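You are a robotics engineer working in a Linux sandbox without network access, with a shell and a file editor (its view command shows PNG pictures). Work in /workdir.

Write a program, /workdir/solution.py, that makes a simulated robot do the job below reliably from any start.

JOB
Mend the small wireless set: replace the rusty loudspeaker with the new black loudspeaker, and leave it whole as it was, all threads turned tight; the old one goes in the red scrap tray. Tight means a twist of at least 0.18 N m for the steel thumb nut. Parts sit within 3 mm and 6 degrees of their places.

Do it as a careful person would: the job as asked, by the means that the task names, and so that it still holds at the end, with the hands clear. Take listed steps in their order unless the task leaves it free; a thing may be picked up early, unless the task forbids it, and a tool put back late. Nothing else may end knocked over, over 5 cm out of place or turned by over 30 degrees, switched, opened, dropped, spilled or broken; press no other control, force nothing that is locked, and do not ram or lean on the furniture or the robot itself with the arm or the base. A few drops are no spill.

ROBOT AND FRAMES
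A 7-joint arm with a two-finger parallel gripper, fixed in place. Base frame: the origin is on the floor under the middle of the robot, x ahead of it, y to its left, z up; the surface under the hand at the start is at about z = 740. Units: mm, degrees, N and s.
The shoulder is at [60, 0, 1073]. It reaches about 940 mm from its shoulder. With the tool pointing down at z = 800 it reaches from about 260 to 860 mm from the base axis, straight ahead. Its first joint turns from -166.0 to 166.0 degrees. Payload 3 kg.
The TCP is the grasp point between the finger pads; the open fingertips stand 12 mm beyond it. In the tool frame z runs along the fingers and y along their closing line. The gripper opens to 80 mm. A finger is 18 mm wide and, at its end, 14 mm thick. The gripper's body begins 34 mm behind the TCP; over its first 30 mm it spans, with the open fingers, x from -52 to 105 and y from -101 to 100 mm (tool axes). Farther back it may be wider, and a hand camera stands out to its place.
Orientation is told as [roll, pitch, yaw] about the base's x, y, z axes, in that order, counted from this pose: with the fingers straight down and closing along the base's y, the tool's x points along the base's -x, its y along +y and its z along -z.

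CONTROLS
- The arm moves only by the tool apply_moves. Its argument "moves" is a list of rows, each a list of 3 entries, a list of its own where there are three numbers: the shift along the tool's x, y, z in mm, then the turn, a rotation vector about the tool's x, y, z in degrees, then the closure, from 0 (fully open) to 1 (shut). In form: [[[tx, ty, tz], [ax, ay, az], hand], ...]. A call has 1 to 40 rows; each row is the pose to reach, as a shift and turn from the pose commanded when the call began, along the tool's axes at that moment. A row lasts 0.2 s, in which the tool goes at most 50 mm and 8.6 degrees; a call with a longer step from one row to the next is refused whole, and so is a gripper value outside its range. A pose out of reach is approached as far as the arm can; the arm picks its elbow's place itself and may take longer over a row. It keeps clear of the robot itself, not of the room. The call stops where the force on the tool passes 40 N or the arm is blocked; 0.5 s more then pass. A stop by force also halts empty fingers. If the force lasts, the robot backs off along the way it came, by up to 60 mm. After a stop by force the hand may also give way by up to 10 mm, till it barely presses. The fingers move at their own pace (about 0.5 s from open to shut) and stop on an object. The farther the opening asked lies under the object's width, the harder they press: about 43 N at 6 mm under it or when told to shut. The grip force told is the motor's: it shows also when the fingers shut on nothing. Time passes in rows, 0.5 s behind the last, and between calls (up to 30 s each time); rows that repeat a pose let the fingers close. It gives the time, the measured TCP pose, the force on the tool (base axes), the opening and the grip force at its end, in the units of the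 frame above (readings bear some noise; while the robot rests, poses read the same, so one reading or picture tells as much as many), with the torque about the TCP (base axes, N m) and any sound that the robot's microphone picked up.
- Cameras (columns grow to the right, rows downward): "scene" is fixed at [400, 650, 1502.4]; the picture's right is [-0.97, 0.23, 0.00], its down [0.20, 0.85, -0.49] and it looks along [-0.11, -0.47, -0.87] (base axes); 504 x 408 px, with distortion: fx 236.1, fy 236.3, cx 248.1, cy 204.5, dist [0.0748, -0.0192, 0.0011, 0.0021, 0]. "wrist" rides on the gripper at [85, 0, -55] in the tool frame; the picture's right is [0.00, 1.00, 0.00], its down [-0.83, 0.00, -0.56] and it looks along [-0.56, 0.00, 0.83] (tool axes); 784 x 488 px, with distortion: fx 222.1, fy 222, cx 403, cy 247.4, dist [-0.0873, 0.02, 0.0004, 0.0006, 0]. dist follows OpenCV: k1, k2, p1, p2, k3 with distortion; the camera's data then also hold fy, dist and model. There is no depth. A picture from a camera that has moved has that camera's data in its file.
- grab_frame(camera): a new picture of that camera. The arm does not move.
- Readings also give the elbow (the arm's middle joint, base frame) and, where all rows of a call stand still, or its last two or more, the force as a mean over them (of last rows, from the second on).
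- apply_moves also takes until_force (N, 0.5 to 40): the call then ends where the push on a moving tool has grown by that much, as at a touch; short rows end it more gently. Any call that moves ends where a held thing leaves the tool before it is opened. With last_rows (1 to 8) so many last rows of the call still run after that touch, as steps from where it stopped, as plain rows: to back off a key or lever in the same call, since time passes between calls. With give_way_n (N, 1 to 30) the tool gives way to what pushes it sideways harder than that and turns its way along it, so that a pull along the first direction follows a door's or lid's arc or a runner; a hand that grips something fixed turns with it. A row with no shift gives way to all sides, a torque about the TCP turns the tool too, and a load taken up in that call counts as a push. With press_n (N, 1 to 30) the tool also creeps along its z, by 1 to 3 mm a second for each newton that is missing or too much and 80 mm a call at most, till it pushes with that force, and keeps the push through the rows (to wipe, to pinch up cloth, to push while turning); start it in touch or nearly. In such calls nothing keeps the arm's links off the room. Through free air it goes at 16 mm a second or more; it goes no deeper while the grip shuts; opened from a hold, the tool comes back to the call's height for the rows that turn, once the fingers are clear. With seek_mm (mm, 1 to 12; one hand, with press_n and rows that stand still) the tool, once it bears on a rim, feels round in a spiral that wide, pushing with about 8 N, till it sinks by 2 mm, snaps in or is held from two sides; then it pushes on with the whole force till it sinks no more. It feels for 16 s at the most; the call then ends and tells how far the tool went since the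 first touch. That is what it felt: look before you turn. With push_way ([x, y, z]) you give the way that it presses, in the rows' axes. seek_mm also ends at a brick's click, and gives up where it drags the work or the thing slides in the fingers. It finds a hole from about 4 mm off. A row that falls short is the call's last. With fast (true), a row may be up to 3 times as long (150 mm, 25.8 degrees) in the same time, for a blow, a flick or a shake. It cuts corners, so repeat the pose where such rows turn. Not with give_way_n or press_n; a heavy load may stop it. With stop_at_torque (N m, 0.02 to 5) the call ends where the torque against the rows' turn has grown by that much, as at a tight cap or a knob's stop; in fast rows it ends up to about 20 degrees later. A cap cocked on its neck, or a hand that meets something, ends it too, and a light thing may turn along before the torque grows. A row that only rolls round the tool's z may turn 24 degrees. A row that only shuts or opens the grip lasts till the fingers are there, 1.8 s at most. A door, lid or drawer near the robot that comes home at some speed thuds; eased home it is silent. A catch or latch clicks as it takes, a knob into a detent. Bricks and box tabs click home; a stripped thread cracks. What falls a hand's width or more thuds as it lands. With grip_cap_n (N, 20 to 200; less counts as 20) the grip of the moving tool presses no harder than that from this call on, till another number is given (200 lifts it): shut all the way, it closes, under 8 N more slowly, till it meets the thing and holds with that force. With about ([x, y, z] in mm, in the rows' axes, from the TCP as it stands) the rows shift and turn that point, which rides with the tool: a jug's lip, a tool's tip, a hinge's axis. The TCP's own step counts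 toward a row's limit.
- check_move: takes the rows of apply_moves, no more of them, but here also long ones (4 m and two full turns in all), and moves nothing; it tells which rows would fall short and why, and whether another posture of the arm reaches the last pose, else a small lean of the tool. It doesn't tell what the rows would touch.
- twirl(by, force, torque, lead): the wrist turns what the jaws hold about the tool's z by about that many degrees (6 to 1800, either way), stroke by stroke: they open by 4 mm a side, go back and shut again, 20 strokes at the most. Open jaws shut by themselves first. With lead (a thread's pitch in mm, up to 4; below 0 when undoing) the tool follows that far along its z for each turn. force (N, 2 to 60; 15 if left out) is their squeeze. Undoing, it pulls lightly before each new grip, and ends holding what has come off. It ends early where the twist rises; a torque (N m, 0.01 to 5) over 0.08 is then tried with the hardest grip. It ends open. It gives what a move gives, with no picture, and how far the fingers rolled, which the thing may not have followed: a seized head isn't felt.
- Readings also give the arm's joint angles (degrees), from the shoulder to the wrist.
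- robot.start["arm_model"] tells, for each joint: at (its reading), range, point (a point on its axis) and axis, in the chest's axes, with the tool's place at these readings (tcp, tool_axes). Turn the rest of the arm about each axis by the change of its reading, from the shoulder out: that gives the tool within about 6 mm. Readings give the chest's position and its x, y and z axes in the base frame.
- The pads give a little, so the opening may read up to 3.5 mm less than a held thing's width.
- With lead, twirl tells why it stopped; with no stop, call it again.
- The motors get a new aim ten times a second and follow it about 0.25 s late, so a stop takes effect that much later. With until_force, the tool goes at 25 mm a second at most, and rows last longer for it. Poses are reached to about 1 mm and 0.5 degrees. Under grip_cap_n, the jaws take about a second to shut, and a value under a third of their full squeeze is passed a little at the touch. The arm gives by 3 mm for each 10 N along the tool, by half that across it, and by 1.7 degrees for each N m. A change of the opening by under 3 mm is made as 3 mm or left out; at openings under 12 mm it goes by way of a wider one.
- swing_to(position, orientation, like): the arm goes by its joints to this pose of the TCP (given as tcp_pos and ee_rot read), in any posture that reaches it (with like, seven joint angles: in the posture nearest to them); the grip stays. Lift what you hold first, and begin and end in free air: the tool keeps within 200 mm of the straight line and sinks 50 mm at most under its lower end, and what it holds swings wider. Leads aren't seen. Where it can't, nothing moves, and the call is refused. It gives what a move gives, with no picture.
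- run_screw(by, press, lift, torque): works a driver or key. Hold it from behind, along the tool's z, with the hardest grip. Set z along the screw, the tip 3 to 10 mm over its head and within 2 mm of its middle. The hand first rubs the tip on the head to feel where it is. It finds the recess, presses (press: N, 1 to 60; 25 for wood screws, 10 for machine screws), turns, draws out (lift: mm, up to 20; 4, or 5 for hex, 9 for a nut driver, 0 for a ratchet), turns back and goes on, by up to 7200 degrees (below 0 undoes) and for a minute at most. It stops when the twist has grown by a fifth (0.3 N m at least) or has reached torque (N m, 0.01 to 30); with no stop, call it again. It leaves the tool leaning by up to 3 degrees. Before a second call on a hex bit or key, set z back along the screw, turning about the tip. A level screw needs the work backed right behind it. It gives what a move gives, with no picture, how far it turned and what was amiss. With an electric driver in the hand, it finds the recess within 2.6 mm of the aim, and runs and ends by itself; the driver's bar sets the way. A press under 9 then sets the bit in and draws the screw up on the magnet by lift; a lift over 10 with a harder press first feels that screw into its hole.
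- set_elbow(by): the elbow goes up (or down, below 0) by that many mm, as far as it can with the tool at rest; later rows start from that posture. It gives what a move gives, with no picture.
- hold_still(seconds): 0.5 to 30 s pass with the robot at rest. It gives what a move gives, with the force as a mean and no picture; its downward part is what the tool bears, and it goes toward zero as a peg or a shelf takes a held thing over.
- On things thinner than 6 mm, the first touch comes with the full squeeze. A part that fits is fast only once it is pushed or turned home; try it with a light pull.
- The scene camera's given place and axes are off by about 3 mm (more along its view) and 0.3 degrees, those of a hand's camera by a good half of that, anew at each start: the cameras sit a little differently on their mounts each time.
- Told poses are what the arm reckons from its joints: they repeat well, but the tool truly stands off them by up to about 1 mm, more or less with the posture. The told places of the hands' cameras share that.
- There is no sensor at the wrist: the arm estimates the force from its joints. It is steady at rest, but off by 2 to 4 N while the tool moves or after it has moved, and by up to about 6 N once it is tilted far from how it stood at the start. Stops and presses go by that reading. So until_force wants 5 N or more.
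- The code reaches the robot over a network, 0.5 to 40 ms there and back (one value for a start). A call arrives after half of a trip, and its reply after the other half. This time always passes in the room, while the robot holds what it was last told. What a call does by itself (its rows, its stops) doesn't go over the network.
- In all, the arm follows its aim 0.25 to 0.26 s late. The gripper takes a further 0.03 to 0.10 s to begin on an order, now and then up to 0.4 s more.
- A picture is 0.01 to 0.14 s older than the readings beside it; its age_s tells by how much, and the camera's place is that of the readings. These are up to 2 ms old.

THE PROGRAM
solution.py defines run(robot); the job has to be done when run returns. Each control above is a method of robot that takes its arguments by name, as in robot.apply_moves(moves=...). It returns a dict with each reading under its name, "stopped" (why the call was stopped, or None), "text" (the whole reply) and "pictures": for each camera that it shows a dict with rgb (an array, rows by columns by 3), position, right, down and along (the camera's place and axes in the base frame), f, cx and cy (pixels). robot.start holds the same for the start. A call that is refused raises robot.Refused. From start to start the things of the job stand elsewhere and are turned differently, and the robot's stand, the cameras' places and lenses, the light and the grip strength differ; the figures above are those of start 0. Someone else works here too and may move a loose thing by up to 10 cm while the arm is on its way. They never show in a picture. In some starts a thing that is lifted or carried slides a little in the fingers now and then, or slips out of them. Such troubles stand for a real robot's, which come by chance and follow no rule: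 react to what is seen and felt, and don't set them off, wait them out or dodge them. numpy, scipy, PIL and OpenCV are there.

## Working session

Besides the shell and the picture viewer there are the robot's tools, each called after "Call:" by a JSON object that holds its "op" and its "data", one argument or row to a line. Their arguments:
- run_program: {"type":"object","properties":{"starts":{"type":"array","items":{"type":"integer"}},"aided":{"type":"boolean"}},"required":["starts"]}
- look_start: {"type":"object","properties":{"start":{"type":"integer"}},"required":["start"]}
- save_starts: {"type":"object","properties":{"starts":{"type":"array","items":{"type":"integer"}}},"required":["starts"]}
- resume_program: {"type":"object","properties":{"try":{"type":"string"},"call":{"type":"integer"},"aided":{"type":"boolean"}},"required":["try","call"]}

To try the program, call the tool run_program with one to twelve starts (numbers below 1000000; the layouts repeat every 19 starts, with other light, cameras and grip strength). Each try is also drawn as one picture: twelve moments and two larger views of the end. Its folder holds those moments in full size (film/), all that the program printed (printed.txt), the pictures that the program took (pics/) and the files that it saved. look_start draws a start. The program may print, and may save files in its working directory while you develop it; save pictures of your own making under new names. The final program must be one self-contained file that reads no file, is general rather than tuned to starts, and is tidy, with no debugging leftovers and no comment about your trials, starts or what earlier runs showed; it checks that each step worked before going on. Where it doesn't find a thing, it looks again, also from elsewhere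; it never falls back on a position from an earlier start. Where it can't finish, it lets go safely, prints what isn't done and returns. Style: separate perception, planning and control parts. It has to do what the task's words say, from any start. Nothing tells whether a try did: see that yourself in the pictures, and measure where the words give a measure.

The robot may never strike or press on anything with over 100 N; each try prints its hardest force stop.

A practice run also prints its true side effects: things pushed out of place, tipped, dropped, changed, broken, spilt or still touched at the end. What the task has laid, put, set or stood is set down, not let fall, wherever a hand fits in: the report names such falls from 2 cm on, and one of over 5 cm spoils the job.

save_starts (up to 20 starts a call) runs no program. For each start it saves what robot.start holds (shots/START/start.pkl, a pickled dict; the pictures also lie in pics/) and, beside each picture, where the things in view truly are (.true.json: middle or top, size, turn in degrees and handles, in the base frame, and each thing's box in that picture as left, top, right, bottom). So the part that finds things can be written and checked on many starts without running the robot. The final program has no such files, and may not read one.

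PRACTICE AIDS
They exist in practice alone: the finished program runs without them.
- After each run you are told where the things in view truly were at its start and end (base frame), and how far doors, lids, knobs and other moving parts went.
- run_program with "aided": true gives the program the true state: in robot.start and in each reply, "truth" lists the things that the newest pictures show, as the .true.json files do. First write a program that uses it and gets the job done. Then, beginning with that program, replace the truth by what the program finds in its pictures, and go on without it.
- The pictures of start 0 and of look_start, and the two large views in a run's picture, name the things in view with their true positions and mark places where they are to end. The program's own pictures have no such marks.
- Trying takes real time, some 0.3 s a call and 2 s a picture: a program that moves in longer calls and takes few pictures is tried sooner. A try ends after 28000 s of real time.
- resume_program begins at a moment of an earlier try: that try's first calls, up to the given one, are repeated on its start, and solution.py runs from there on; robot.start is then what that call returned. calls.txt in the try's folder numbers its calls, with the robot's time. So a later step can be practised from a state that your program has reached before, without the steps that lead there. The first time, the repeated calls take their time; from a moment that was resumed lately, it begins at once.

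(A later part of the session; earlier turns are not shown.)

```bash
cd /workdir && sed -n 1,330p src/f_job.py
```

```text
# =============================================================================
# The job
# =============================================================================

class Lookout:
    """Takes the hand camera to where it can see things."""

    SURVEY_HEIGHT = TABLE + 320

    def __init__(self, robot, arm, scene):
        self.robot, self.arm, self.scene = robot, arm, scene
        self.kinematics = arm.kinematics
        self.camera = WristCamera(robot.start)
        self.tracker = Tracker(scene)

    def look(self):
        return self.camera.view(self.robot.grab_frame(camera="wrist")["pictures"]["wrist"], self.arm.width)

    def look_from(self, position, twist=0.0, pitch=0.0):
        yaw = self.kinematics.polar(position)[1] - twist
        self.arm.travel(self.kinematics.drawn_in(tool_frame(position, yaw, pitch)))
        return self.look()

    def survey(self):
        """Find the set, calibrate the camera on it, then find the tray and the new loudspeaker and map the bench."""
        scene = self.scene
        bearings = [-20, 15, 50]
        if self.kinematics.polar(self.arm.pose[:3, 3])[1] > 15:
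            bearings.reverse()
        self.arm.open(80)
        views = [self.look_from(self.kinematics.place(540, bearing, self.SURVEY_HEIGHT)) for bearing in bearings]
        cover = self._scan(views, COVER, TABLE + SEATS["cover"], 0.55)
        scene.cabinet = scene.add("cabinet", CABINET, raised(cover, -SEATS["cover"]))
        scene.cover = scene.add_seated("back cover", COVER)
        nuts = [scene.add_seated("thumb nut", NUT, side * STUD_U) for side in (-1, 1)]
        self._calibrate()
        for view in views:
            view.camera = view.tool @ self.camera.mount
        self.tracker.learn_colours(views)
        speaker = scene.add("new loudspeaker", NEW_SPEAKER, self._scan(views, NEW_SPEAKER, TABLE, Tracker.SURE))
        scene.tray = scene.add("scrap tray", TRAY, self._scan(views, TRAY, TABLE, Tracker.LIKELY))
        scene.bench = BenchMap(views, self.tracker.palette, scene.things())
        return nuts, speaker

    def _scan(self, views, shape, height, enough):
        """Search the whole bench for a shape, adding views until it is found."""
        further = [(660, 35), (660, 0), (540, -55), (420, 0), (420, 50), (540, 85)]
        sightings = []
        while True:
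            for view in views[len(sightings):]:
                ahead = self.kinematics.place(620, self.kinematics.polar(view.tool[:3, 3])[1], height)
                finder = Finder([view], shape, self.tracker.palette, self.scene.things())
                sightings.append(finder.search(frame(ahead), 380, shape.symmetry / 2)[0])
            if best_of(sightings).rating >= enough:
                return best_of(sightings).pose
            if not further:
                raise Trouble(f"the {shape.name} was not found")
            views.append(self.look_from(self.kinematics.place(*further.pop(0), self.SURVEY_HEIGHT)))

    def _calibrate(self):
        """Look at the cover's slots from all round to learn where the camera sits on the hand."""
        scene = self.scene
        for _ in range(3):
            views = [self.look_from(carry(scene.cabinet.pose, (along, 0, height)), twist, pitch)
                     for along, height, twist, pitch in ((50, 190, 90, 0), (0, 200, 0, -15), (-50, 190, 0, 0),
                                                         (-50, 190, -90, 0), (50, 190, -180, 0), (0, 230, 0, 25))]
            pose = Finder(views[-1:], COVER).search(scene.cover.pose, 140, 30)[0].pose
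            pose = self.camera.calibrate(views, COVER, pose).pose
            pose = best_of(Finder(views, COVER).refine(pose @ frame((slots * SLOT_PITCH, 0, 0)), reaches=(1.5,))
                           for slots in range(-4, 5)).pose
            sighting = self.camera.calibrate(views, COVER, pose)
            scene.place_cabinet(sighting.pose)
            if sighting.rating > 0.78:
                return
            self.camera.mount = self.camera.told_mount
        raise Trouble("the camera could not be calibrated")

    def look_into_cabinet(self):
        """A view from above in which the cabinet shows."""
        self.arm.open(80)
        for height, twist in ((200, 0), (260, -90), (320, 0), (320, 90)):
            before = self.scene.cabinet.pose
            view = self.look_from(carry(before, UP * height), twist, 15)
            if self.tracker.spot_cabinet(view) and gap(before, self.scene.cabinet.pose) < 30:
                return view
        raise Trouble("the cabinet was not found")

    def locate(self, part):
        """Find a part from where the hand is, or else from other viewpoints."""
        if not self.tracker.spot(part, self.look()):
            self.search(part)

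    def search(self, part):
        """Look for a part from over where it was last, then from farther round."""
        self.arm.open(80)
        centre = part.pose[:3, 3] * (1, 1, 0)
        radius, bearing = self.kinematics.polar(centre)
        viewpoints = [(centre, 210, 0), (centre, 210, -150), (centre, 290, -70), (centre, 290, 70)]
        viewpoints += [(self.kinematics.place(max(radius + outward, 400), bearing + aside, 0), 260, 0)
                       for aside in (0, -20, 20, -40, 40) for outward in (-130, 130)]
        for position, height, twist in viewpoints:
            view = self.look_from(position + UP * (TABLE + height), twist, 15)
            if part.astray:
                self.tracker.spot_cabinet(view)
            if not part.seated:
                part.pose = shifted(part.pose, (position - part.pose[:3, 3]) * (1, 1, 0))
            if self.tracker.spot(part, view, radius=0.8 * height):
                return
        raise Trouble(f"the {part.name} was not found")


class Handler:
    """Picks parts up, puts them down and works them on and off the studs."""

    NUT_TORQUE = 0.28       # N m; well over the 0.18 asked for, since the arm feels torque only roughly
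    STROKE = 290.0
    PROBES = [np.zeros(3)] + [radius * direction(360 * (k + 0.5 * (radius > 2)) / count)
                              for radius, count in ((1.4, 6), (2.7, 10)) for k in range(count)]

    def __init__(self, arm, scene, lookout, planner):
        self.arm, self.scene, self.lookout, self.planner = arm, scene, lookout, planner
        self.tracker = lookout.tracker

    # ---- taking -------------------------------------------------------------

    def _reach_for(self, part, grasp):
        """Bring the open fingers round a part; gives up if that is not where it was thought to be."""
        arm, tool, grip = self.arm, grasp.tool, grasp.grip
        in_cabinet = self.scene.over_cabinet(part.pose)
        low = max(TABLE + STUD_TOP + 26 - tool[2, 3], 30) if in_cabinet else 30
        high = TABLE + 220 - tool[2, 3] if in_cabinet else 110
        planned = part.pose
        arm.open(grip.opening)
        for hover in (self.planner.kinematics.drawn_in(raised(tool, high)), raised(tool, low)):
            arm.travel(hover)
            viewpoint = arm.aim
            self.lookout.locate(part)
            change = twist_of(inverse(planned) @ part.pose)
            if arm.aim is not viewpoint or np.linalg.norm(change[:3]) > 8 or np.linalg.norm(change[3:]) > 6:
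                return False
        if part.shape.symmetry or part.kind == "speaker":
            tool = part.pose @ inverse(planned) @ tool
        else:
            tool = shifted(tool, carry(part.pose, UP * grip.height) - carry(planned, UP * grip.height))
        if gap(arm.aim, tool) > 1.5:
            arm.move(raised(tool, low))
        touched = arm.feel(raised(tool, 10), 9, step=5)
        if not touched:
            arm.aim = arm.pose
            touched = arm.feel(tool, 9, step=3) and arm.pose[2, 3] > tool[2, 3] + 2
        if touched:
            arm.move(raised(arm.aim, tool[2, 3] + low - arm.aim[2, 3]))
        return not touched

    def grip(self, part, choose):
        """Shut the fingers on a part; `choose` plans the grasp."""
        arm = self.arm
        for _ in range(8):
            grasp = choose(part, arm.aim)
            if grasp is None:
                raise Trouble(f"the hand cannot get at the {part.name}")
            part.grip = grasp.grip
            if self._reach_for(part, grasp):
                if arm.shut(part.grip.width):
                    return
                arm.open(part.grip.opening)
                arm.move(raised(arm.aim, 90))
                part.astray = not part.seated
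        raise Trouble(f"the {part.name} could not be gripped")

    def take(self, part, choose):
        """Grip a part, free it from the cabinet if it is in there, and lift it."""
        arm = self.arm
        self.grip(part, choose)
        seated, pose = part.seated, part.pose
        if seated and part.kind == "nut":
            pose = self._unscrew(part)
        gripped = arm.aim
        part.in_hand = inverse(arm.pose) @ pose
        part.in_hand = shifted(part.in_hand, (0, -carry(part.in_hand, UP * 0.8 * part.grip.height)[1], 0))
        part.seated = part.astray = False
        if seated and part.kind == "clamp":
            self._level_hand(part)
        rise = TABLE + STUD_TOP + 12 - lowest(part.shape, arm.pose @ part.in_hand)
        if not self.scene.over_cabinet(pose):
            arm.move(raised(arm.aim, 25))
        elif arm.feel(raised(arm.aim, max(rise, 10)), 14, step=5):
            arm.move(gripped)
            self.let_go()
            raise Trouble(f"the {part.name} does not come free")
        self.tracker.measure_held(self.lookout.look())

    def _level_hand(self, clamp):
        """Raise a clamp on its stud while the hand, which had to tip into the cabinet, comes level."""
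        arm = self.arm
        level, pivot = clamp_grip(clamp.pose, tool_angles(arm.aim)[0])
        swing = twist_of(inverse(frame(pivot)) @ level @ inverse(arm.aim) @ frame(pivot))
        clamp.in_hand = inverse(level) @ raised(clamp.pose, -4)
        arm.follow([raised(moved(arm.aim, swing * share, frame(pivot)), (CLAMP_BITE + 11) * share)
                    for share in (1 / 3, 2 / 3, 1)])

    # ---- putting down -------------------------------------------------------

    def lose(self, part):
        """Note that the part is no longer in the fingers."""
        pose = self.arm.pose @ part.in_hand
        part.pose = frame((*pose[:2, 3], TABLE), yaw_of(pose))
        part.in_hand, part.astray = None, True

    def let_go(self):
        """Open the fingers and draw the hand up."""
        arm, part = self.arm, self.scene.held
        self.lose(part)
        arm.open(part.grip.opening)
        over_studs = TABLE + STUD_TOP + 60 - arm.aim[2, 3] if self.scene.over_cabinet(part.pose) else 0
        arm.move(raised(arm.aim, max(over_studs, 80)))

    def lower_and_let_go(self):
        """Leave the held part on whatever is under it."""
        self.arm.feel(raised(self.arm.aim, TABLE - self.arm.aim[2, 3]), 7, step=4)
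        self.let_go()

    def _carry(self, tool):
        part = self.scene.held
        self.arm.travel(tool, hanging=max(12, tool[2, 3] - lowest(part.shape, tool @ part.in_hand)))

    def _lower(self, placing):
        """Lower the held part until it touches; tells whether that was at the right height."""
        arm, part = self.arm, self.scene.held
        tool = placing.tool(part)
        if not arm.feel(raised(tool, 7), 8, step=5):
            arm.feel(raised(tool, -5), 5, step=1.5)
        landed = arm.pose[2, 3] < tool[2, 3] + 5
        if not landed:
            arm.move(raised(tool, 60))
        return landed

    def park(self):
        """Set the held part down on bare bench, as nearly upright as the grip allows."""
        part, avoid = self.scene.held, []
        for _ in range(6):
            placing = self.planner.parking_place(part, self.arm.aim, avoid)
            if placing is None:
                break
            self._carry(raised(placing.tool(part), 45))
            if not self.tracker.measure_held(self.lookout.look()):
                continue
            if self._lower(placing):
                self.let_go()
                part.astray = not placing.upright
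                return self.lookout.locate(part)
            avoid.append((part.shape, placing.spot))
        raise Trouble(f"no place was found for the {part.name}")

    def lay_in_tray(self):
        """Under a leaning hand the loudspeaker lands on its edge, then levels itself between the loosened fingers."""
        arm, part, tray = self.arm, self.scene.held, self.scene.tray
        for _ in range(4):
            before = tray.pose
            placing = self.planner.place_in_tray(part, arm.aim)
            if placing is None:
                raise Trouble("the hand cannot reach into the tray")
            self._carry(raised(placing.tool(part), 85))
            view = self.lookout.look()
            steady = self.tracker.measure_held(view)
            self.tracker.spot(tray, view)
            if steady and gap(before, tray.pose) < 5 and self._lower(placing):
                if not placing.upright:
                    arm.feel(placing.spot @ placing.attitude @ inverse(part.in_hand), 15, grip_cap_n=20)
                self.let_go()
                part.pose = raised(part.pose, TRAY_FLOOR)
                return
        raise Trouble("the old loudspeaker did not get into the tray")

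    # ---- fitting ------------------------------------------------------------

    def insert(self):
        """Bring the held part onto its seat and let it go."""
        arm, scene, part = self.arm, self.scene, self.scene.held
        top = STUD_TOP - SEATS[part.kind]
        for _ in range(4):
            way, before = self.planner.way_to_seat(part, arm.aim), scene.cabinet.pose
            if way is None:
                raise Trouble(f"the hand cannot bring the {part.name} to its seat")
            turn, short = way

            def over_seat(height):
                return raised(turned(scene.seat_of(part), turn), height) @ inverse(part.in_hand)

            self._carry(over_seat(top + 60))
            view = self.lookout.look()
            steady = self.tracker.measure_held(view)
            self.tracker.spot_cabinet(view)
            if steady and gap(before, scene.cabinet.pose) < 8:
                break
        self._carry(over_seat(top + 12))
        if part.kind == "speaker":
            self._nestle(over_seat)
        elif part.kind == "nut":
            arm.feel(raised(self._thread(over_seat, top), THREAD - 3), 6, step=1.5)
        else:
            tool = self._thread(over_seat, top)
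            if not arm.feel(raised(tool, short + 6), 14, step=5):
                arm.feel(raised(tool, short or -4), 7, step=1.5)
        self.let_go()

    def _nestle(self, over_seat):
        """Lower the held loudspeaker and rub it round under a light push, so that it sinks into its rim."""
        arm = self.arm
        if not arm.feel(over_seat(16), 9, step=5):
            self.tracker.measure_held(self.lookout.look())
            arm.settle(over_seat(7))
            arm.feel(over_seat(-4), 6, step=1.5)
        height = arm.pose[2, 3] - over_seat(0)[2, 3]
        if height > 6:
            raise Trouble("something is in the way of the loudspeaker")
        pressed = over_seat(min(height - 1.5, 0))
        arm.follow([shifted(pressed, 2.8 * direction(angle)) for angle in range(0, 361, 24)] + [pressed] * 2)

    def _thread(self, over_seat, entry):
        """Feel the held part over the ends of the studs; returns the tool's pose at the seat."""
        arm = self.arm
        for number, offset in enumerate(self.PROBES):
            if number % 3 == 0:
                view = self.lookout.look()
                if not self.tracker.measure_held(view):
                    break
                self.tracker.follow_cabinet(view)
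            tool = shifted(over_seat(0), offset)
            arm.settle(raised(tool, entry + 3))
```

```bash
cd /workdir && sed -n 331,600p src/f_job.py; cat src/z_dev.py; cat build.sh test.sh; ls tests
```

```text
            arm.feel(raised(tool, entry - 6), 6, step=1.5)
            if arm.pose[2, 3] < tool[2, 3] + entry - 2.8:
                return tool
            arm.move(raised(arm.aim, 10))
        raise Trouble(f"the {self.scene.held.name} does not go onto its seat")

    # ---- nuts ---------------------------------------------------------------

    def _rise(self, nut):
        return nut.pose[2, 3] - self.scene.seat_of(nut)[2, 3]

    def _stroke(self, nut, way, **options):
        """Turn the gripped nut as far as the wrist goes, following its thread; returns the turns made and whether it stopped."""
        angle = float(np.clip(way * self.STROKE, *self.arm.roll_room()))
        rise = self._rise(nut)
        turn, stopped = self.arm.roll(angle, rise - np.clip(rise - angle / 360, 0, THREAD), **options)
        nut.pose = raised(nut.pose, np.clip(rise - turn / 360, 0, THREAD) - rise)
        return abs(turn) / 360, stopped

    def _wind_back(self, nut, way):
        """Open the fingers and roll them back round the nut for the next stroke."""
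        arm = self.arm
        arm.open(36)
        arm.move(shifted(arm.aim, carry(nut.pose, UP * GRIPS["nut"].height) - arm.aim[:3, 3]))
        arm.roll(float(np.clip(-way * self.STROKE, *arm.roll_room())))

    def _unscrew(self, nut):
        """Turn the gripped nut until a light pull lifts it; returns its pose then."""
        arm, grip = self.arm, GRIPS["nut"]
        nut.pose = raised(nut.pose, -self._rise(nut))
        for turns, squeeze, pull in ((THREAD + 0.6, 30, 6), (2, 60, 6), (4, 60, 7), (3, 60, 8)):
            turns -= self._stroke(nut, -1)[0]
            while turns > 0:
                self._wind_back(nut, -1)
                if not arm.shut(grip.width, squeeze):
                    raise Trouble("a thumb nut is not between the fingers")
                turns -= self._stroke(nut, -1)[0]
            arm.shut(grip.width)
            gripped = arm.aim
            if not arm.feel(raised(gripped, 12), pull, step=1.5):
                return frame(carry(arm.pose, UP * grip.height))
            arm.move(gripped)
        raise Trouble("a thumb nut does not come off")

    def screw_down(self, nut):
        """Turn a nut that rests on its stud down and tight."""
        arm, grip = self.arm, GRIPS["nut"]
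        self.grip(nut, self.planner.grasp_on_seat)
        for _ in range(20):
            _, stopped = self._stroke(nut, 1, stop_at_torque=self.NUT_TORQUE, grip_cap_n=22)
            self._wind_back(nut, 1)
            if stopped and self._tighten():
                arm.open(grip.opening)
                arm.move(raised(arm.aim, 40))
                if self.tracker.on_seat(nut, self.lookout.look()) and self._rise(nut) < THREAD / 2:
                    return
                break
            if not arm.shut(grip.width, 22):
                break
        raise Trouble("a thumb nut is not tight")

    def _tighten(self):
        """Twist the nut with the hardest grip, then feel twice that it holds the torque."""
        arm = self.arm
        if not arm.shut(GRIPS["nut"].width):
            return False
        arm.roll(30, step=6)
        for _ in range(2):
            arm.open(32)
            if not (arm.shut(GRIPS["nut"].width) and arm.roll(48, step=6, stop_at_torque=self.NUT_TORQUE)[1]):
                return False
        return True


class Job:
    """The steps of the repair.  Each can be begun again from wherever a mishap has left its part."""

    ATTEMPTS = 6

    def __init__(self, robot):
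        kinematics = Kinematics(robot.start)
        self.scene = Scene()
        self.arm = Arm(robot, kinematics)
        self.lookout = Lookout(robot, self.arm, self.scene)
        self.tracker = self.lookout.tracker
        self.planner = Planner(self.scene, kinematics)
        self.handler = Handler(self.arm, self.scene, self.lookout, self.planner)
        self.nuts = self.shelf = self.clamps = self.old = self.new = None

    def stages(self):
        return [("find the set, the new loudspeaker and the tray", self.survey),
                ("take off the thumb nuts and the back cover", self.open_back),
                ("take out the shelf and the clamps", self.clear_inside),
                ("lay the old loudspeaker in the scrap tray", lambda: self.persist(self.scrap, self.old)),
                ("fit the new loudspeaker", lambda: self.persist(self.fit, self.new)),
                ("put back the clamps, the shelf and the back cover", self.refill),
                ("turn the thumb nuts tight", self.close_back),
                ("check the result", self.inspect)]

    def survey(self):
        self.nuts, self.new = self.lookout.survey()

    def open_back(self):
        for part in (*self.nuts, self.scene.cover):
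            self.persist(self.put_aside, part)

    def clear_inside(self):
        """The new loudspeaker and the shelf are to sit turned as the old one and the shelf sit now."""
        scene = self.scene
        view = self.lookout.look_into_cabinet()
        self.shelf = scene.add_seated("shelf", SHELF)
        finder = self.tracker.finder([view], self.shelf)
        turn = max((0, 180), key=lambda turn: finder.askew(turned(self.shelf.pose, turn)).rating)
        self.shelf.seat, self.shelf.pose = turned(self.shelf.seat, turn), turned(self.shelf.pose, turn)
        self.persist(self.put_aside, self.shelf)
        self.clamps = [scene.add_seated("clamp", CLAMP, side * STUD_U) for side in (-1, 1)]
        self.old = scene.add_seated("old loudspeaker", OLD_SPEAKER)
        self.tracker.spot(self.old, self.lookout.look_into_cabinet())
        self.old.seat = self.new.seat = turned(self.old.seat, yaw_of(self.old.pose) - yaw_of(scene.cabinet.pose))
        for clamp in self.clamps:
            self.persist(self.put_aside, clamp)

    def refill(self):
        for part in (*self.clamps, self.shelf, self.scene.cover):
            self.persist(self.fit, part)

    def close_back(self):
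        for nut in self.nuts:
            self.persist(self.fasten, nut)

    def inspect(self):
        self.lookout.search(self.old)
        self.persist(self.scrap, self.old)
        view = self.lookout.look_into_cabinet()
        for part in (self.scene.cover, *self.nuts):
            if not self.tracker.on_seat(part, view):
                raise Trouble(f"the {part.name} does not show on its seat")

    # ---- steps for one part -------------------------------------------------

    def persist(self, step, part):
        """Do a step, sorting things out and beginning again when it goes wrong."""
        for attempt in range(self.ATTEMPTS):
            try:
                if attempt:
                    self.regroup(part)
                return step(part)
            except Trouble as trouble:
                if isinstance(trouble, Dropped) and self.scene.held:
                    self.handler.lose(part)
                if attempt == self.ATTEMPTS - 1:
                    raise

    def regroup(self, part):
        """Get the hand empty and clear, and see where the part is."""
        self.withdraw()
        if self.scene.held:
            self.handler.park()
        else:
            part.seated, part.astray = False, True
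            self.lookout.search(part)

    def withdraw(self):
        """Draw the hand straight up, with what it holds."""
        arm, part = self.arm, self.scene.held
        arm.aim = arm.pose
        if part is None:
            arm.open(max(arm.width + 8, 20) if arm.width < 72 else 80)
        hanging = 30 if part is None else arm.aim[2, 3] - lowest(part.shape, arm.aim @ part.in_hand)
        rise = Arm.CLEAR + hanging - arm.aim[2, 3]
        if rise > 0:
            arm.feel(raised(arm.aim, rise), 20, step=5)

    def put_aside(self, part):
        if self.scene.over_cabinet(part.pose):
            self.handler.take(part, self.planner.any_grasp)
            self.handler.park()

    def scrap(self, part):
        scene = self.scene
        self.lookout.search(scene.tray)
        if not scene.in_tray(part):
            self.handler.take(part, self.planner.any_grasp)
            self.handler.lay_in_tray()
            self.lookout.locate(part)
            self.lookout.locate(scene.tray)
            if not scene.in_tray(part):
                raise Trouble(f"the {part.name} does not lie in the tray")

    def fit(self, part):
        if part.seated:
            return
        for _ in range(5):
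            if self.planner.grasp_for_fitting(part, self.arm.aim) is not None:
                break
            self.handler.take(part, self.planner.any_grasp)
            self.handler.park()
        self.handler.take(part, self.planner.grasp_for_fitting)
        self.handler.insert()
        self.lookout.locate(part)
        if not part.seated:
            raise Trouble(f"the {part.name} does not sit right")

    def fasten(self, nut):
        self.fit(nut)
        self.handler.screw_down(nut)

    def give_up(self):
        """Leave nothing in the fingers and the hand clear."""
        for action in (self.withdraw, self.handler.park, self.handler.lower_and_let_go, self.withdraw):
            try:
                if self.scene.held or action == self.withdraw:
                    action()
            except Trouble:
                if self.scene.held and not self.arm.holding:
                    self.handler.lose(self.scene.held)


def run(robot):
    job = Job(robot)
    stages = job.stages()
    for number, (_, stage) in enumerate(stages):
        try:
            stage()
        except (Trouble, robot.Refused) as trouble:
            job.give_up()
            print(f"Stopped: {trouble}.  Not done: " + "; ".join(name for name, _ in stages[number:]) + ".")
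            return
    print("The set is mended.")




# ---- development logging
import pickle, time, traceback
np.set_printoptions(suppress=True, precision=2, linewidth=220)
TRUE={'nut':'steel thumb nut','cover':'midget back cover','shelf':'plywood shelf','clamp':'white speaker clamp','speaker':'loudspeaker','tray':'red scrap tray','cabinet':'midget radio cabinet'}
class Tap:
    def __init__(s,r): s.r=r; s.start=r.start; s.Refused=r.Refused; s.n=s.k=0; s.pics=[]; s.last=r.start; s.f=open('calls.log','w'); s.g=open('steps.log','w'); s.job=None; s.truth=[]
    def __getattr__(s,name):
        def call(**kw):
            rep=getattr(s.r,name)(**kw); s.n+=1; s.last={**s.last,**rep}; rep0=rep; rep=s.last; s.truth=rep.get('truth',[])
            o={k:v for k,v in kw.items() if k not in('moves','like','camera','position','orientation')}
            s.f.write(f"{s.n} {name[:5]} {len(kw.get('moves',()))} {o} t{rep['t']} {rep['tcp_pos']} {rep['ee_rot']} F{rep['wrist_force']} T{rep['wrist_torque']} w{rep['grip_width']} J{np.round(rep['joint angles']).astype(int).tolist()} {(rep['stopped'] or '')[:90]}\n"); s.f.flush()
            if name=='apply_moves' and not rep['stopped'] and 'short' in rep0['text']: s.say('!text',rep0['text'][:300].replace('\n',' '))
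            if name=='grab_frame':
                m={k:v for k,v in rep.items() if k!='pictures'}; m['pictures']={'wrist':{k:v for k,v in rep['pictures']['wrist'].items() if k!='rgb'}}; j=s.job
                m.update(n=s.n,mount=j.lookout.camera.mount,bench=j.tracker.palette.bench if j.tracker.palette else None,parts=[(p.name,p.pose,p.in_hand,p.seated,p.astray,p.seat) for p in j.scene.parts])
                s.pics.append(m)
            return rep0
        return call
    def say(s,*a):
        line=f"[{s.n} t{s.last['t']:.0f} p{len(s.pics)-1}] "+' '.join(map(str,a)); s.g.write(line+'\n'); s.g.flush(); s.f.write('   # '+' '.join(map(str,a))+'\n')
        if str(a[0]).startswith('!'):
            s.k+=1
            if s.k<8 or a[0][:2]=='!E': print(line[:130])
    def err(s,part,pose):
        c=carry(pose,(0,0,(part.shape.corners[:,2].max())/2))
        if part.kind=='cabinet': T=[t for t in s.truth if t['name']==TRUE['cabinet']]
        else: T=[t for t in s.truth if TRUE[part.kind] in t['name'] and 'centre' in t and 'goal' not in t['name']]
        if not T: return ''
        t=min(T,key=lambda t:np.linalg.norm(c-t['centre'])); tc=np.array(t['centre'])
        if part.kind=='cabinet': tc=tc+7*direction(t['yaw']+90)
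        return f"err{np.round(c-tc,1)} dyaw{wrap(yaw_of(pose)-t['yaw'],part.shape.symmetry or 360) if part.shape.symmetry or part.kind=='speaker' else 0:.1f} tilt{tilt_of(pose):.1f}/{t['tilt']}"
real_run=run
def run(robot):
    tap=Tap(robot); R=[]
    def hook(cls,name,after=None,before=None):
        f=getattr(cls,name)
        def g(self,*a,**k):
            if before: before(self,*a)
            r=f(self,*a,**k)
            if after: after(r,self,*a)
            return r
        setattr(cls,name,g)
    hook(Job,'__init__',lambda r,j,*a:setattr(tap,'job',j))
    hook(Finder,'refine',lambda r,*a:R.append(r.rating))
    def top():
        v=f"{max(R):.2f}/{len(R)}" if R else ''; R.clear(); return v
    clr=lambda *a:R.clear()
    cab=lambda t:(t.scene.cabinet.pose[:2,3],round(yaw_of(t.scene.cabinet.pose),2),tap.err(t.scene.cabinet,t.scene.cabinet.pose)[:22])
    hook(Tracker,'_spot_loose',lambda r,t,p,*a:tap.say(' loose',p.name,r,top(),p.pose[:3,3],tap.err(p,p.pose)),clr)
    hook(Tracker,'on_seat',lambda r,t,p,*a:tap.say(' seat',p.name,r,top(),twist_of(inverse(t.scene.seat_of(p))@p.pose),tap.err(p,p.pose)),clr)
    hook(Tracker,'spot_cabinet',lambda r,t,*a:tap.say('  cab',r,top(),*cab(t)),clr)
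    hook(Tracker,'follow_cabinet',lambda r,t,*a:tap.say('  cab+',top(),*cab(t)),clr)
    H={}
    def held(r,t,v):
        p=t.scene.held; d=twist_of(inverse(H[0])@p.in_hand)
        tap.say('!slid' if np.abs(d).max()>3 else ' held',p.name,top(),p.in_hand[:3,3],'d',d.round(1),'w',tap.job.arm.width,tap.err(p,v.tool@p.in_hand))
    hook(Tracker,'measure_held',held,lambda t,v:(R.clear(),H.update({0:t.scene.held.in_hand})))
    hook(Lookout,'_scan',lambda r,j,v,sh,*a:tap.say(' scan',sh.name,top(),len(v),r[:3,3],round(yaw_of(r),1)),clr)
    hook(WristCamera,'calibrate',lambda r,c,*a:tap.say(' calib',round(r.rating,2),twist_of(inverse(c.told_mount)@c.mount),r.pose[:3,3]))
    N=[0]
    hook(Arm,'settle',lambda r,a,t,*x:(N.__setitem__(0,N[0]+1),tap.say(' settle',a.pose[:3,3]-t[:3,3])))
    hook(Handler,'_thread',lambda r,h,*a:N[0]>1 and tap.say('!probes',h.scene.held.name,N[0]),lambda *a:N.__setitem__(0,0))
    hook(Arm,'shut',lambda r,a,*x:r or tap.say('!shut missed',a.width))
    hook(Handler,'_tighten',lambda r,a,*x:tap.say(' tighten',r))
    hook(Handler,'_reach_for',lambda r,h,p,t:r or tap.say('!reach again',p.name,p.pose[:3,3].round()))
    hook(BenchMap,'__init__',lambda r,b,*a:pickle.dump({k:v for k,v in b.__dict__.items() if k!='points'},open('bench.pkl','wb')))
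    for c,ns in((Job,('put_aside','fit','scrap','fasten','regroup','inspect')),(Handler,('take','park','insert','screw_down','lay_in_tray')),(Lookout,('search',))):
        for n in ns: hook(c,n,None,lambda j,*a,n=n:tap.say(n.upper(),a[0].name if a and hasattr(a[0],'name') else ''))
    hook(Handler,'_lower',lambda r,h,p:tap.say(' lower' if r else '!lower',r,p.spot[:3,3],'tilt',round(tilt_of(p.attitude)),'dz',round(h.arm.pose[2,3]-p.tool(h.scene.held)[2,3],1)))
    def trouble(self,*a): Exception.__init__(self,*a); tap.say('!TROUBLE',*a,tap.last['tcp_pos'])
    Trouble.__init__=trouble
    t0=time.process_time()
    try: main(Job(tap),tap) if 'main' in globals() else real_run(tap)
    except Exception: tap.say('!EXCEPTION'); print(traceback.format_exc()[-500:])
    tap.say('!END cpu',round(time.process_time()-t0)); cam=tap.job.lookout.camera
    pickle.dump(dict(start={k:v for k,v in robot.start.items() if k!='pictures'},told=cam.told_mount,mount=cam.mount,pics=tap.pics),open('meta.pkl','wb'))
#!/bin/bash
cd /workdir; if [ "$1" = final ]; then cat src/[a-f]_*.py > solution.py; else cat src/[a-f]_*.py src/z_dev.py > solution.py; fi; python3 -m py_compile solution.py && wc -l solution.py
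#!/bin/bash
cd /workdir; ./build.sh; cat tests/$1.py >> solution.py; python3 -m py_compile solution.py
offset.py
torque.py
```

```bash
cd /workdir && sed -n 1,300p src/c_vision.py
```

```text
# =============================================================================
# Perception
# =============================================================================

class Lens:
    """A pinhole camera with OpenCV's distortion."""

    def __init__(self, picture):
        self.focus = np.array([picture["f"], picture.get("fy", picture["f"])], float)
        self.centre = np.array([picture["cx"], picture["cy"]], float)
        self.distortion = np.array(picture.get("dist", np.zeros(5)), float)
        self.size = np.array(picture["rgb"].shape[1::-1])

    def project(self, points):
        """Pixels of points in the camera's frame; those behind it land far outside."""
        flat = points[..., :2] / np.maximum(points[..., 2:], 1e-3)
        x, y = np.moveaxis(np.clip(flat, -4, 4), -1, 0)
        k1, k2, p1, p2, k3 = self.distortion
        square = x * x + y * y
        scale = 1 + square * (k1 + square * (k2 + square * k3))
        bent = np.stack([x * scale + 2 * p1 * x * y + p2 * (square + 2 * x * x),
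                         y * scale + 2 * p2 * x * y + p1 * (square + 2 * y * y)], axis=-1)
        return np.where(points[..., 2:] > 1, bent * self.focus + self.centre, -1e4)

    def rays(self, pixels):
        flat = cv2.undistortPoints(((pixels - self.centre) / self.focus).reshape(-1, 1, 2), np.eye(3), self.distortion)
        return np.concatenate([flat, np.ones_like(flat[..., :1])], axis=-1).reshape(*pixels.shape[:-1], 3)

    def shows(self, pixels, border=4):
        return np.all((pixels > border) & (pixels < self.size - 1 - border), axis=-1)


def camera_pose(picture):
    pose = np.eye(4)
    axes = np.array([picture["right"], picture["down"], picture["along"]], float).T
    pose[:3, :3] = Rotation.from_matrix(axes).as_matrix()
    pose[:3, 3] = picture["position"]
    return pose


class View:
    """One picture, the camera's pose and the things known to stand in its way."""

    def __init__(self, picture, camera, tool=None, blockers=()):
        self.image = np.asarray(picture["rgb"], np.float32)
        self.lens = Lens(picture)
        self.camera = camera
        self.tool = tool
        self.blockers = list(blockers)      # (shape, pose) pairs

    @property
    def eye(self):
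        return self.camera[:3, 3]

    def project(self, points):
        return self.lens.project(carry(inverse(self.camera), points))

    def sample(self, pixels):
        pixels = pixels.astype(np.float32)
        return cv2.remap(self.image, pixels[..., 0], pixels[..., 1], cv2.INTER_LINEAR,
                         borderMode=cv2.BORDER_REPLICATE)

    def shows(self, points):
        """Whether each point lies in the picture and beside the hand's outline."""
        pixels = self.project(points)
        column, row = np.moveaxis(np.clip(pixels, 0, self.lens.size - 1).astype(int) // 4, -1, 0)
        return self.lens.shows(pixels) & self._clear[row, column]

    @cached_property
    def _clear(self):
        pixels = np.stack(np.meshgrid(*(np.arange(2, size + 4, 4.0) for size in self.lens.size)), axis=-1)
        far = carry(self.camera, self.lens.rays(pixels).reshape(-1, 3) * 300)
        hidden = self._hidden(far, self.blockers, 2.0).reshape(pixels.shape[:2])
        return cv2.dilate(hidden.astype(np.uint8), np.ones((3, 3))) == 0

    def _hidden(self, points, things, grow):
        hidden = np.zeros(len(points), bool)
        for shape, pose in things:
            local = inverse(pose)
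            hidden |= shape.hides(carry(local, self.eye), carry(local, points), grow)
        return hidden

    def sees(self, points, others=(), grow=1.2):
        """Whether each point lies in the picture with nothing in front of it."""
        seen = self.lens.shows(self.project(points))
        seen[seen] = ~self._hidden(points[seen], (*self.blockers, *others), grow)
        return seen


class Trace:
    """A shape's edge points in one view, paired with the picture's nearest edges."""

    def __init__(self, view, shape, pose, reach, others):
        rows = shape.outline(carry(inverse(pose), view.eye))
        seen = view.sees(carry(pose, rows[:, :3]), others)
        self.shown = rows[seen, 9].sum() / max(rows[:, 9].sum(), 1.0)
        rows = rows[seen]
        self.points = rows[:, :3]
        pixels = view.project(carry(pose, self.points))
        ahead = view.project(carry(pose, self.points + rows[:, 3:6] * 0.2)) - pixels
        brighter = view.project(carry(pose, self.points + rows[:, 6:9] * 0.2)) - pixels
        self.weight = np.minimum(np.linalg.norm(ahead, axis=1) / 0.2 * rows[:, 9], 6.0)
        along = unit(ahead)
        self.normals = along[:, ::-1] * (1, -1)
        self.found = pixels
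        self.contrast = np.zeros(len(rows))
        if len(rows):
            self._match(view, pixels, along, np.sign((brighter * self.normals).sum(axis=1)), reach)

    def _match(self, view, pixels, along, polarity, reach):
        steps = np.arange(-reach - 1.5, reach + 1.6, 0.5)
        across = pixels[:, None] + self.normals[:, None] * steps[:, None]
        profile = np.mean([view.sample(across + along[:, None] * k) for k in (-2, -1, 0, 1, 2)], axis=0)
        slope = (profile[:, 3:] + profile[:, 2:-1] - profile[:, 1:-2] - profile[:, :-3]) / 2
        steps = steps[:-3] + 0.75
        steep = np.linalg.norm(slope, axis=2) * (slope.sum(axis=2) * polarity[:, None] >= 0)
        before, middle, after = steep[:, :-2], steep[:, 1:-1], steep[:, 2:]
        level = np.linalg.norm(profile[:, 2:-3], axis=2) + 30
        contrast = middle / level * ((middle >= before) & (middle > after))
        best = np.argmax(np.sqrt(contrast) * np.exp(-0.5 * (steps[1:-1] / reach) ** 2), axis=1)
        pick = np.arange(len(pixels)), best
        bend = np.minimum(before[pick] - 2 * middle[pick] + after[pick], -1e-6)
        offset = steps[1:-1][best] + np.clip(0.25 * (before[pick] - after[pick]) / bend, -0.25, 0.25)
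        self.found = pixels + self.normals * offset[:, None]
        self.contrast = contrast[pick]

    @property
    def trust(self):
        return ramp(self.contrast, 0.012, 0.052)

    def misses(self, lens, to_camera):
        """Pixels by which each edge point misses its edge in the picture."""
        return ((lens.project(carry(to_camera, self.points)) - self.found) * self.normals).sum(axis=1)


def align(views, shape, place, spread, others=(), reaches=(6, 4, 2.5, 1.5, 1.5), start=None):
    """Fit parameters so that the shape's edges meet those in the pictures.

    `place(parameters, view)` gives the shape's pose.  `spread` is how far each
    parameter may be from zero (0 fixes it).  Returns the parameters, the share of
    the visible outline that was found, and the share of the outline that is visible.
    """
    spread = np.asarray(spread, float)
    free = np.flatnonzero(spread)
    values = np.zeros(len(spread)) if start is None else np.array(start, float)
    for reach in reaches:
        traces = [Trace(view, shape, place(values, view), reach, others) for view in views]
        weight = np.concatenate([trace.weight for trace in traces])
        trust = np.concatenate([trace.trust for trace in traces])

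        def misses(parameters):
            return np.concatenate([trace.misses(view.lens, inverse(view.camera) @ place(parameters, view))
                                   for trace, view in zip(traces, views)])

        if weight.sum() < 10:
            return values, 0.0, 0.0
        miss = misses(values)
        slopes = np.array([(misses(values + 0.01 * np.eye(len(values))[k]) - miss) / 0.01 for k in free]).T
        step = np.zeros(len(free))
        for _ in range(4):
            rest = miss + slopes @ step
            pull = 0.4 * weight * trust / (1 + (rest / (0.3 * reach)) ** 2)
            step = -np.linalg.solve(slopes.T * pull @ slopes + np.diag(spread[free] ** -2),
                                    slopes.T @ (pull * miss) + values[free] / spread[free] ** 2)
        values[free] += step
    support = weight * trust * np.exp(-0.5 * ((miss + slopes @ step) / 0.7) ** 2)
    return values, float(support.sum() / weight.sum()), max(trace.shown for trace in traces)


class Palette:
    """Colour classes, judged against the colour of the bench."""

    def __init__(self, bench_colours):
        self.bench = np.median(self.chroma(bench_colours), axis=0)

    @staticmethod
    def chroma(colours):
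        logs = np.log(colours + 8.0)
        return logs[..., ::2] - logs[..., 1:2]

    def likeness(self, name, colours):
        red, blue = np.moveaxis(self.chroma(colours) - self.bench, -1, 0)
        return {"grey": lambda: ramp(blue, 0.10, 0.19) * ramp(blue, 0.7, 0.55) * ramp(red, -0.4, -0.32) * ramp(red, 0.15, 0.05),
                "red": lambda: ramp(red, 0.4, 0.65) * ramp(blue, -0.15, 0.0),
                "rust": lambda: ramp(red, 0.1, 0.3),
                "blue": lambda: ramp(blue, 0.5, 0.7),
                "green": lambda: ramp(red, -0.2, -0.3) * ramp(blue, 0.36, 0.28),
                "bench": lambda: ramp(blue, 0.21, 0.16) * ramp(red, -0.2, -0.14) * ramp(red, 0.28, 0.2)}[name]()

    def agreement(self, views, shape, pose, others):
        """How well the shape's coloured spots are met, from 0 to 1."""
        marks = []
        points = np.array([point for _, point in shape.spots])
        for view in views:
            seen = view.sees(carry(pose, points), others) & ~shape.hides(carry(inverse(pose), view.eye), points, -0.5)
            pixels = view.project(carry(pose, points))[:, None] + np.array(grid((-1, 0, 1), (-1, 0, 1), 0))[:, :2]
            colours = view.sample(pixels).mean(axis=1)
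            marks += [self.likeness(name, colours[k]) for k, (name, _) in enumerate(shape.spots) if seen[k]]
        return float(np.mean(marks)) if marks else 0.5


class Sighting:
    """A pose found for a thing, and a rating from 0 to 1 of how well the pictures bear it out."""

    def __init__(self, pose, rating):
        self.pose, self.rating = pose, rating


def best_of(sightings):
    return max(sightings, key=lambda sighting: sighting.rating, default=Sighting(None, 0.0))


class Finder:
    """Looks for one shape in some views."""

    LEVEL_STEP = 8.0
    ARM_ERROR = np.array([0, 0, 0.4, 0.08, 0.08, 0])      # by how much the arm may misjudge height and tilt

    def __init__(self, views, shape, palette=None, others=()):
        self.views, self.shape, self.palette, self.others = views, shape, palette, others

    def refine(self, pose, spread=None, pivot=None, reaches=(6, 4, 2.5, 1.5, 1.5)):
        """Fit the pose; unless told otherwise the thing may slide and turn on its level."""
        if spread is None:
            spread = (10, 10, 0, 0, 0, 10 if self.shape.symmetry or tilt_of(pose) % 179 > 5 else 0)
        pivot = frame(pose[:3, 3]) if pivot is None else pivot
        twist, support, shown = align(self.views, self.shape, lambda values, _: moved(pose, values, pivot),
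                                      np.maximum(spread, self.ARM_ERROR), self.others, reaches)
        pose = moved(pose, twist * (np.asarray(spread) > 0), pivot)
        rating = support * ramp(shown, 0.0, 0.3)
        if self.shape.spots and self.palette:
            rating *= 0.3 + 0.7 * ramp(self.palette.agreement(self.views, self.shape, pose, self.others), 0.1, 0.7)
        return Sighting(pose, float(rating))

    def askew(self, pose):
        """Fit the pose of a thing that need not lie level."""
        spread = (10, 10, 10, 8, 8, 10 if self.shape.symmetry else 0)
        return self.refine(pose, spread, reaches=(12, 9, 6, 4, 2.5, 1.5, 1.5))

    def search(self, pose, radius, turn=0.0):
        """The best sightings, first the best, within `radius` and `turn` of the pose."""
        cell = float(np.clip(self.shape.extent / 55, 1.0, 2.5))
        step = min(np.degrees(2.5 * cell / self.shape.extent) * (3 if self.shape.extent < 60 else 1), 15)
        count = int(np.ceil(turn / step))
        poses = [turned(pose, angle) for angle in np.linspace(-turn, turn, 2 * count + 1)]
        guesses = [pose] + [guess for view in self.views for guess in self._sweep(view, poses, radius, cell)]
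        return sorted((self.refine(guess) for guess in guesses), key=lambda sighting: -sighting.rating)

    def _sweep(self, view, poses, radius, cell, count=4):
        """Slide each pose over its level and return the places where edges and colours agree best."""
        centre = poses[0][:3, 3] * (1, 1, 0)
        reach, size = int(radius / cell), int(self.shape.extent / cell) + 12
        axis = np.arange(-reach - size, reach + size + 1) * cell
        ground = np.stack([*np.meshgrid(axis, axis), np.zeros((len(axis), len(axis)))], axis=-1) + centre
        layer = lru_cache(maxsize=None)(lambda level, kind: self._layer(view, ground + UP * level, kind))
        scores = np.zeros((len(poses), 2 * reach + 1, 2 * reach + 1), np.float32)
        for score, pose in zip(scores, poses):
            for kind, points, values in self._features(view, pose):
                levels = np.round(points[:, 2] / self.LEVEL_STEP) * self.LEVEL_STEP
                rays = points - view.eye
                flat = points + rays * ((levels - points[:, 2]) / rays[:, 2])[:, None]
                cells = np.clip(np.round((flat - centre)[:, :2] / cell).astype(int) + size, 0, 2 * size)
                for level in np.unique(levels):
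                    mine = levels == level
                    template = np.zeros((2 * size + 1, 2 * size + 1, values.shape[1]), np.float32)
                    np.add.at(template, (cells[mine, 1], cells[mine, 0]), values[mine])
                    score += cv2.matchTemplate(layer(level, kind), template, cv2.TM_CCORR)
        best, which = scores.max(axis=0), scores.argmax(axis=0)
        guesses = []
        for _ in range(count):
            row, column = np.unravel_index(best.argmax(), best.shape)
            guesses.append(shifted(poses[which[row, column]], ((column - reach) * cell, (row - reach) * cell, 0)))
            cv2.circle(best, (int(column), int(row)), 4, -9.0, -1)
        return guesses

    def _features(self, view, pose):
        """What a sweep compares: edge directions, edge signs and colours, each with its weight."""
        eye = carry(inverse(pose), view.eye)
        rows = self.shape.outline(eye)
        points = carry(pose, rows[:, :3])
        rays = points - view.eye
        tangent, brighter = (rows[:, k:k + 3] @ pose[:3, :3].T for k in (3, 6))
        tangent, brighter = ((way - rays * way[:, 2:] / rays[:, 2:])[:, :2] for way in (tangent, brighter))
        weight = np.minimum(np.linalg.norm(tangent, axis=1), 1) * rows[:, 9]
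        x, y = unit(tangent).T
        sign = np.sign(y * brighter[:, 0] - x * brighter[:, 1])
        values = np.c_[(y * y - x * x) * (sign == 0), -2 * x * y * (sign == 0), y * sign, -x * sign]
        yield "edges", points, values * (weight / weight.sum())[:, None]
        if self.shape.spots and self.palette:
            spots = [(name, point) for name, point in self.shape.spots]
            points = np.array([point for _, point in spots])
            seen = ~self.shape.hides(eye, points, -0.5)
            for colour in {name for name, _ in spots}:
                mine = seen & [name == colour for name, _ in spots]
                yield colour, carry(pose, points[mine]), np.full((mine.sum(), 1), 0.5 / max(seen.sum(), 1))

    def _layer(self, view, points, kind):
        """The picture laid out on a level plane, as edge directions or as likeness to a colour."""
        colours = cv2.GaussianBlur(view.sample(view.project(points)), (0, 0), 0.8)
        shown = view.shows(points).astype(np.float32)
```

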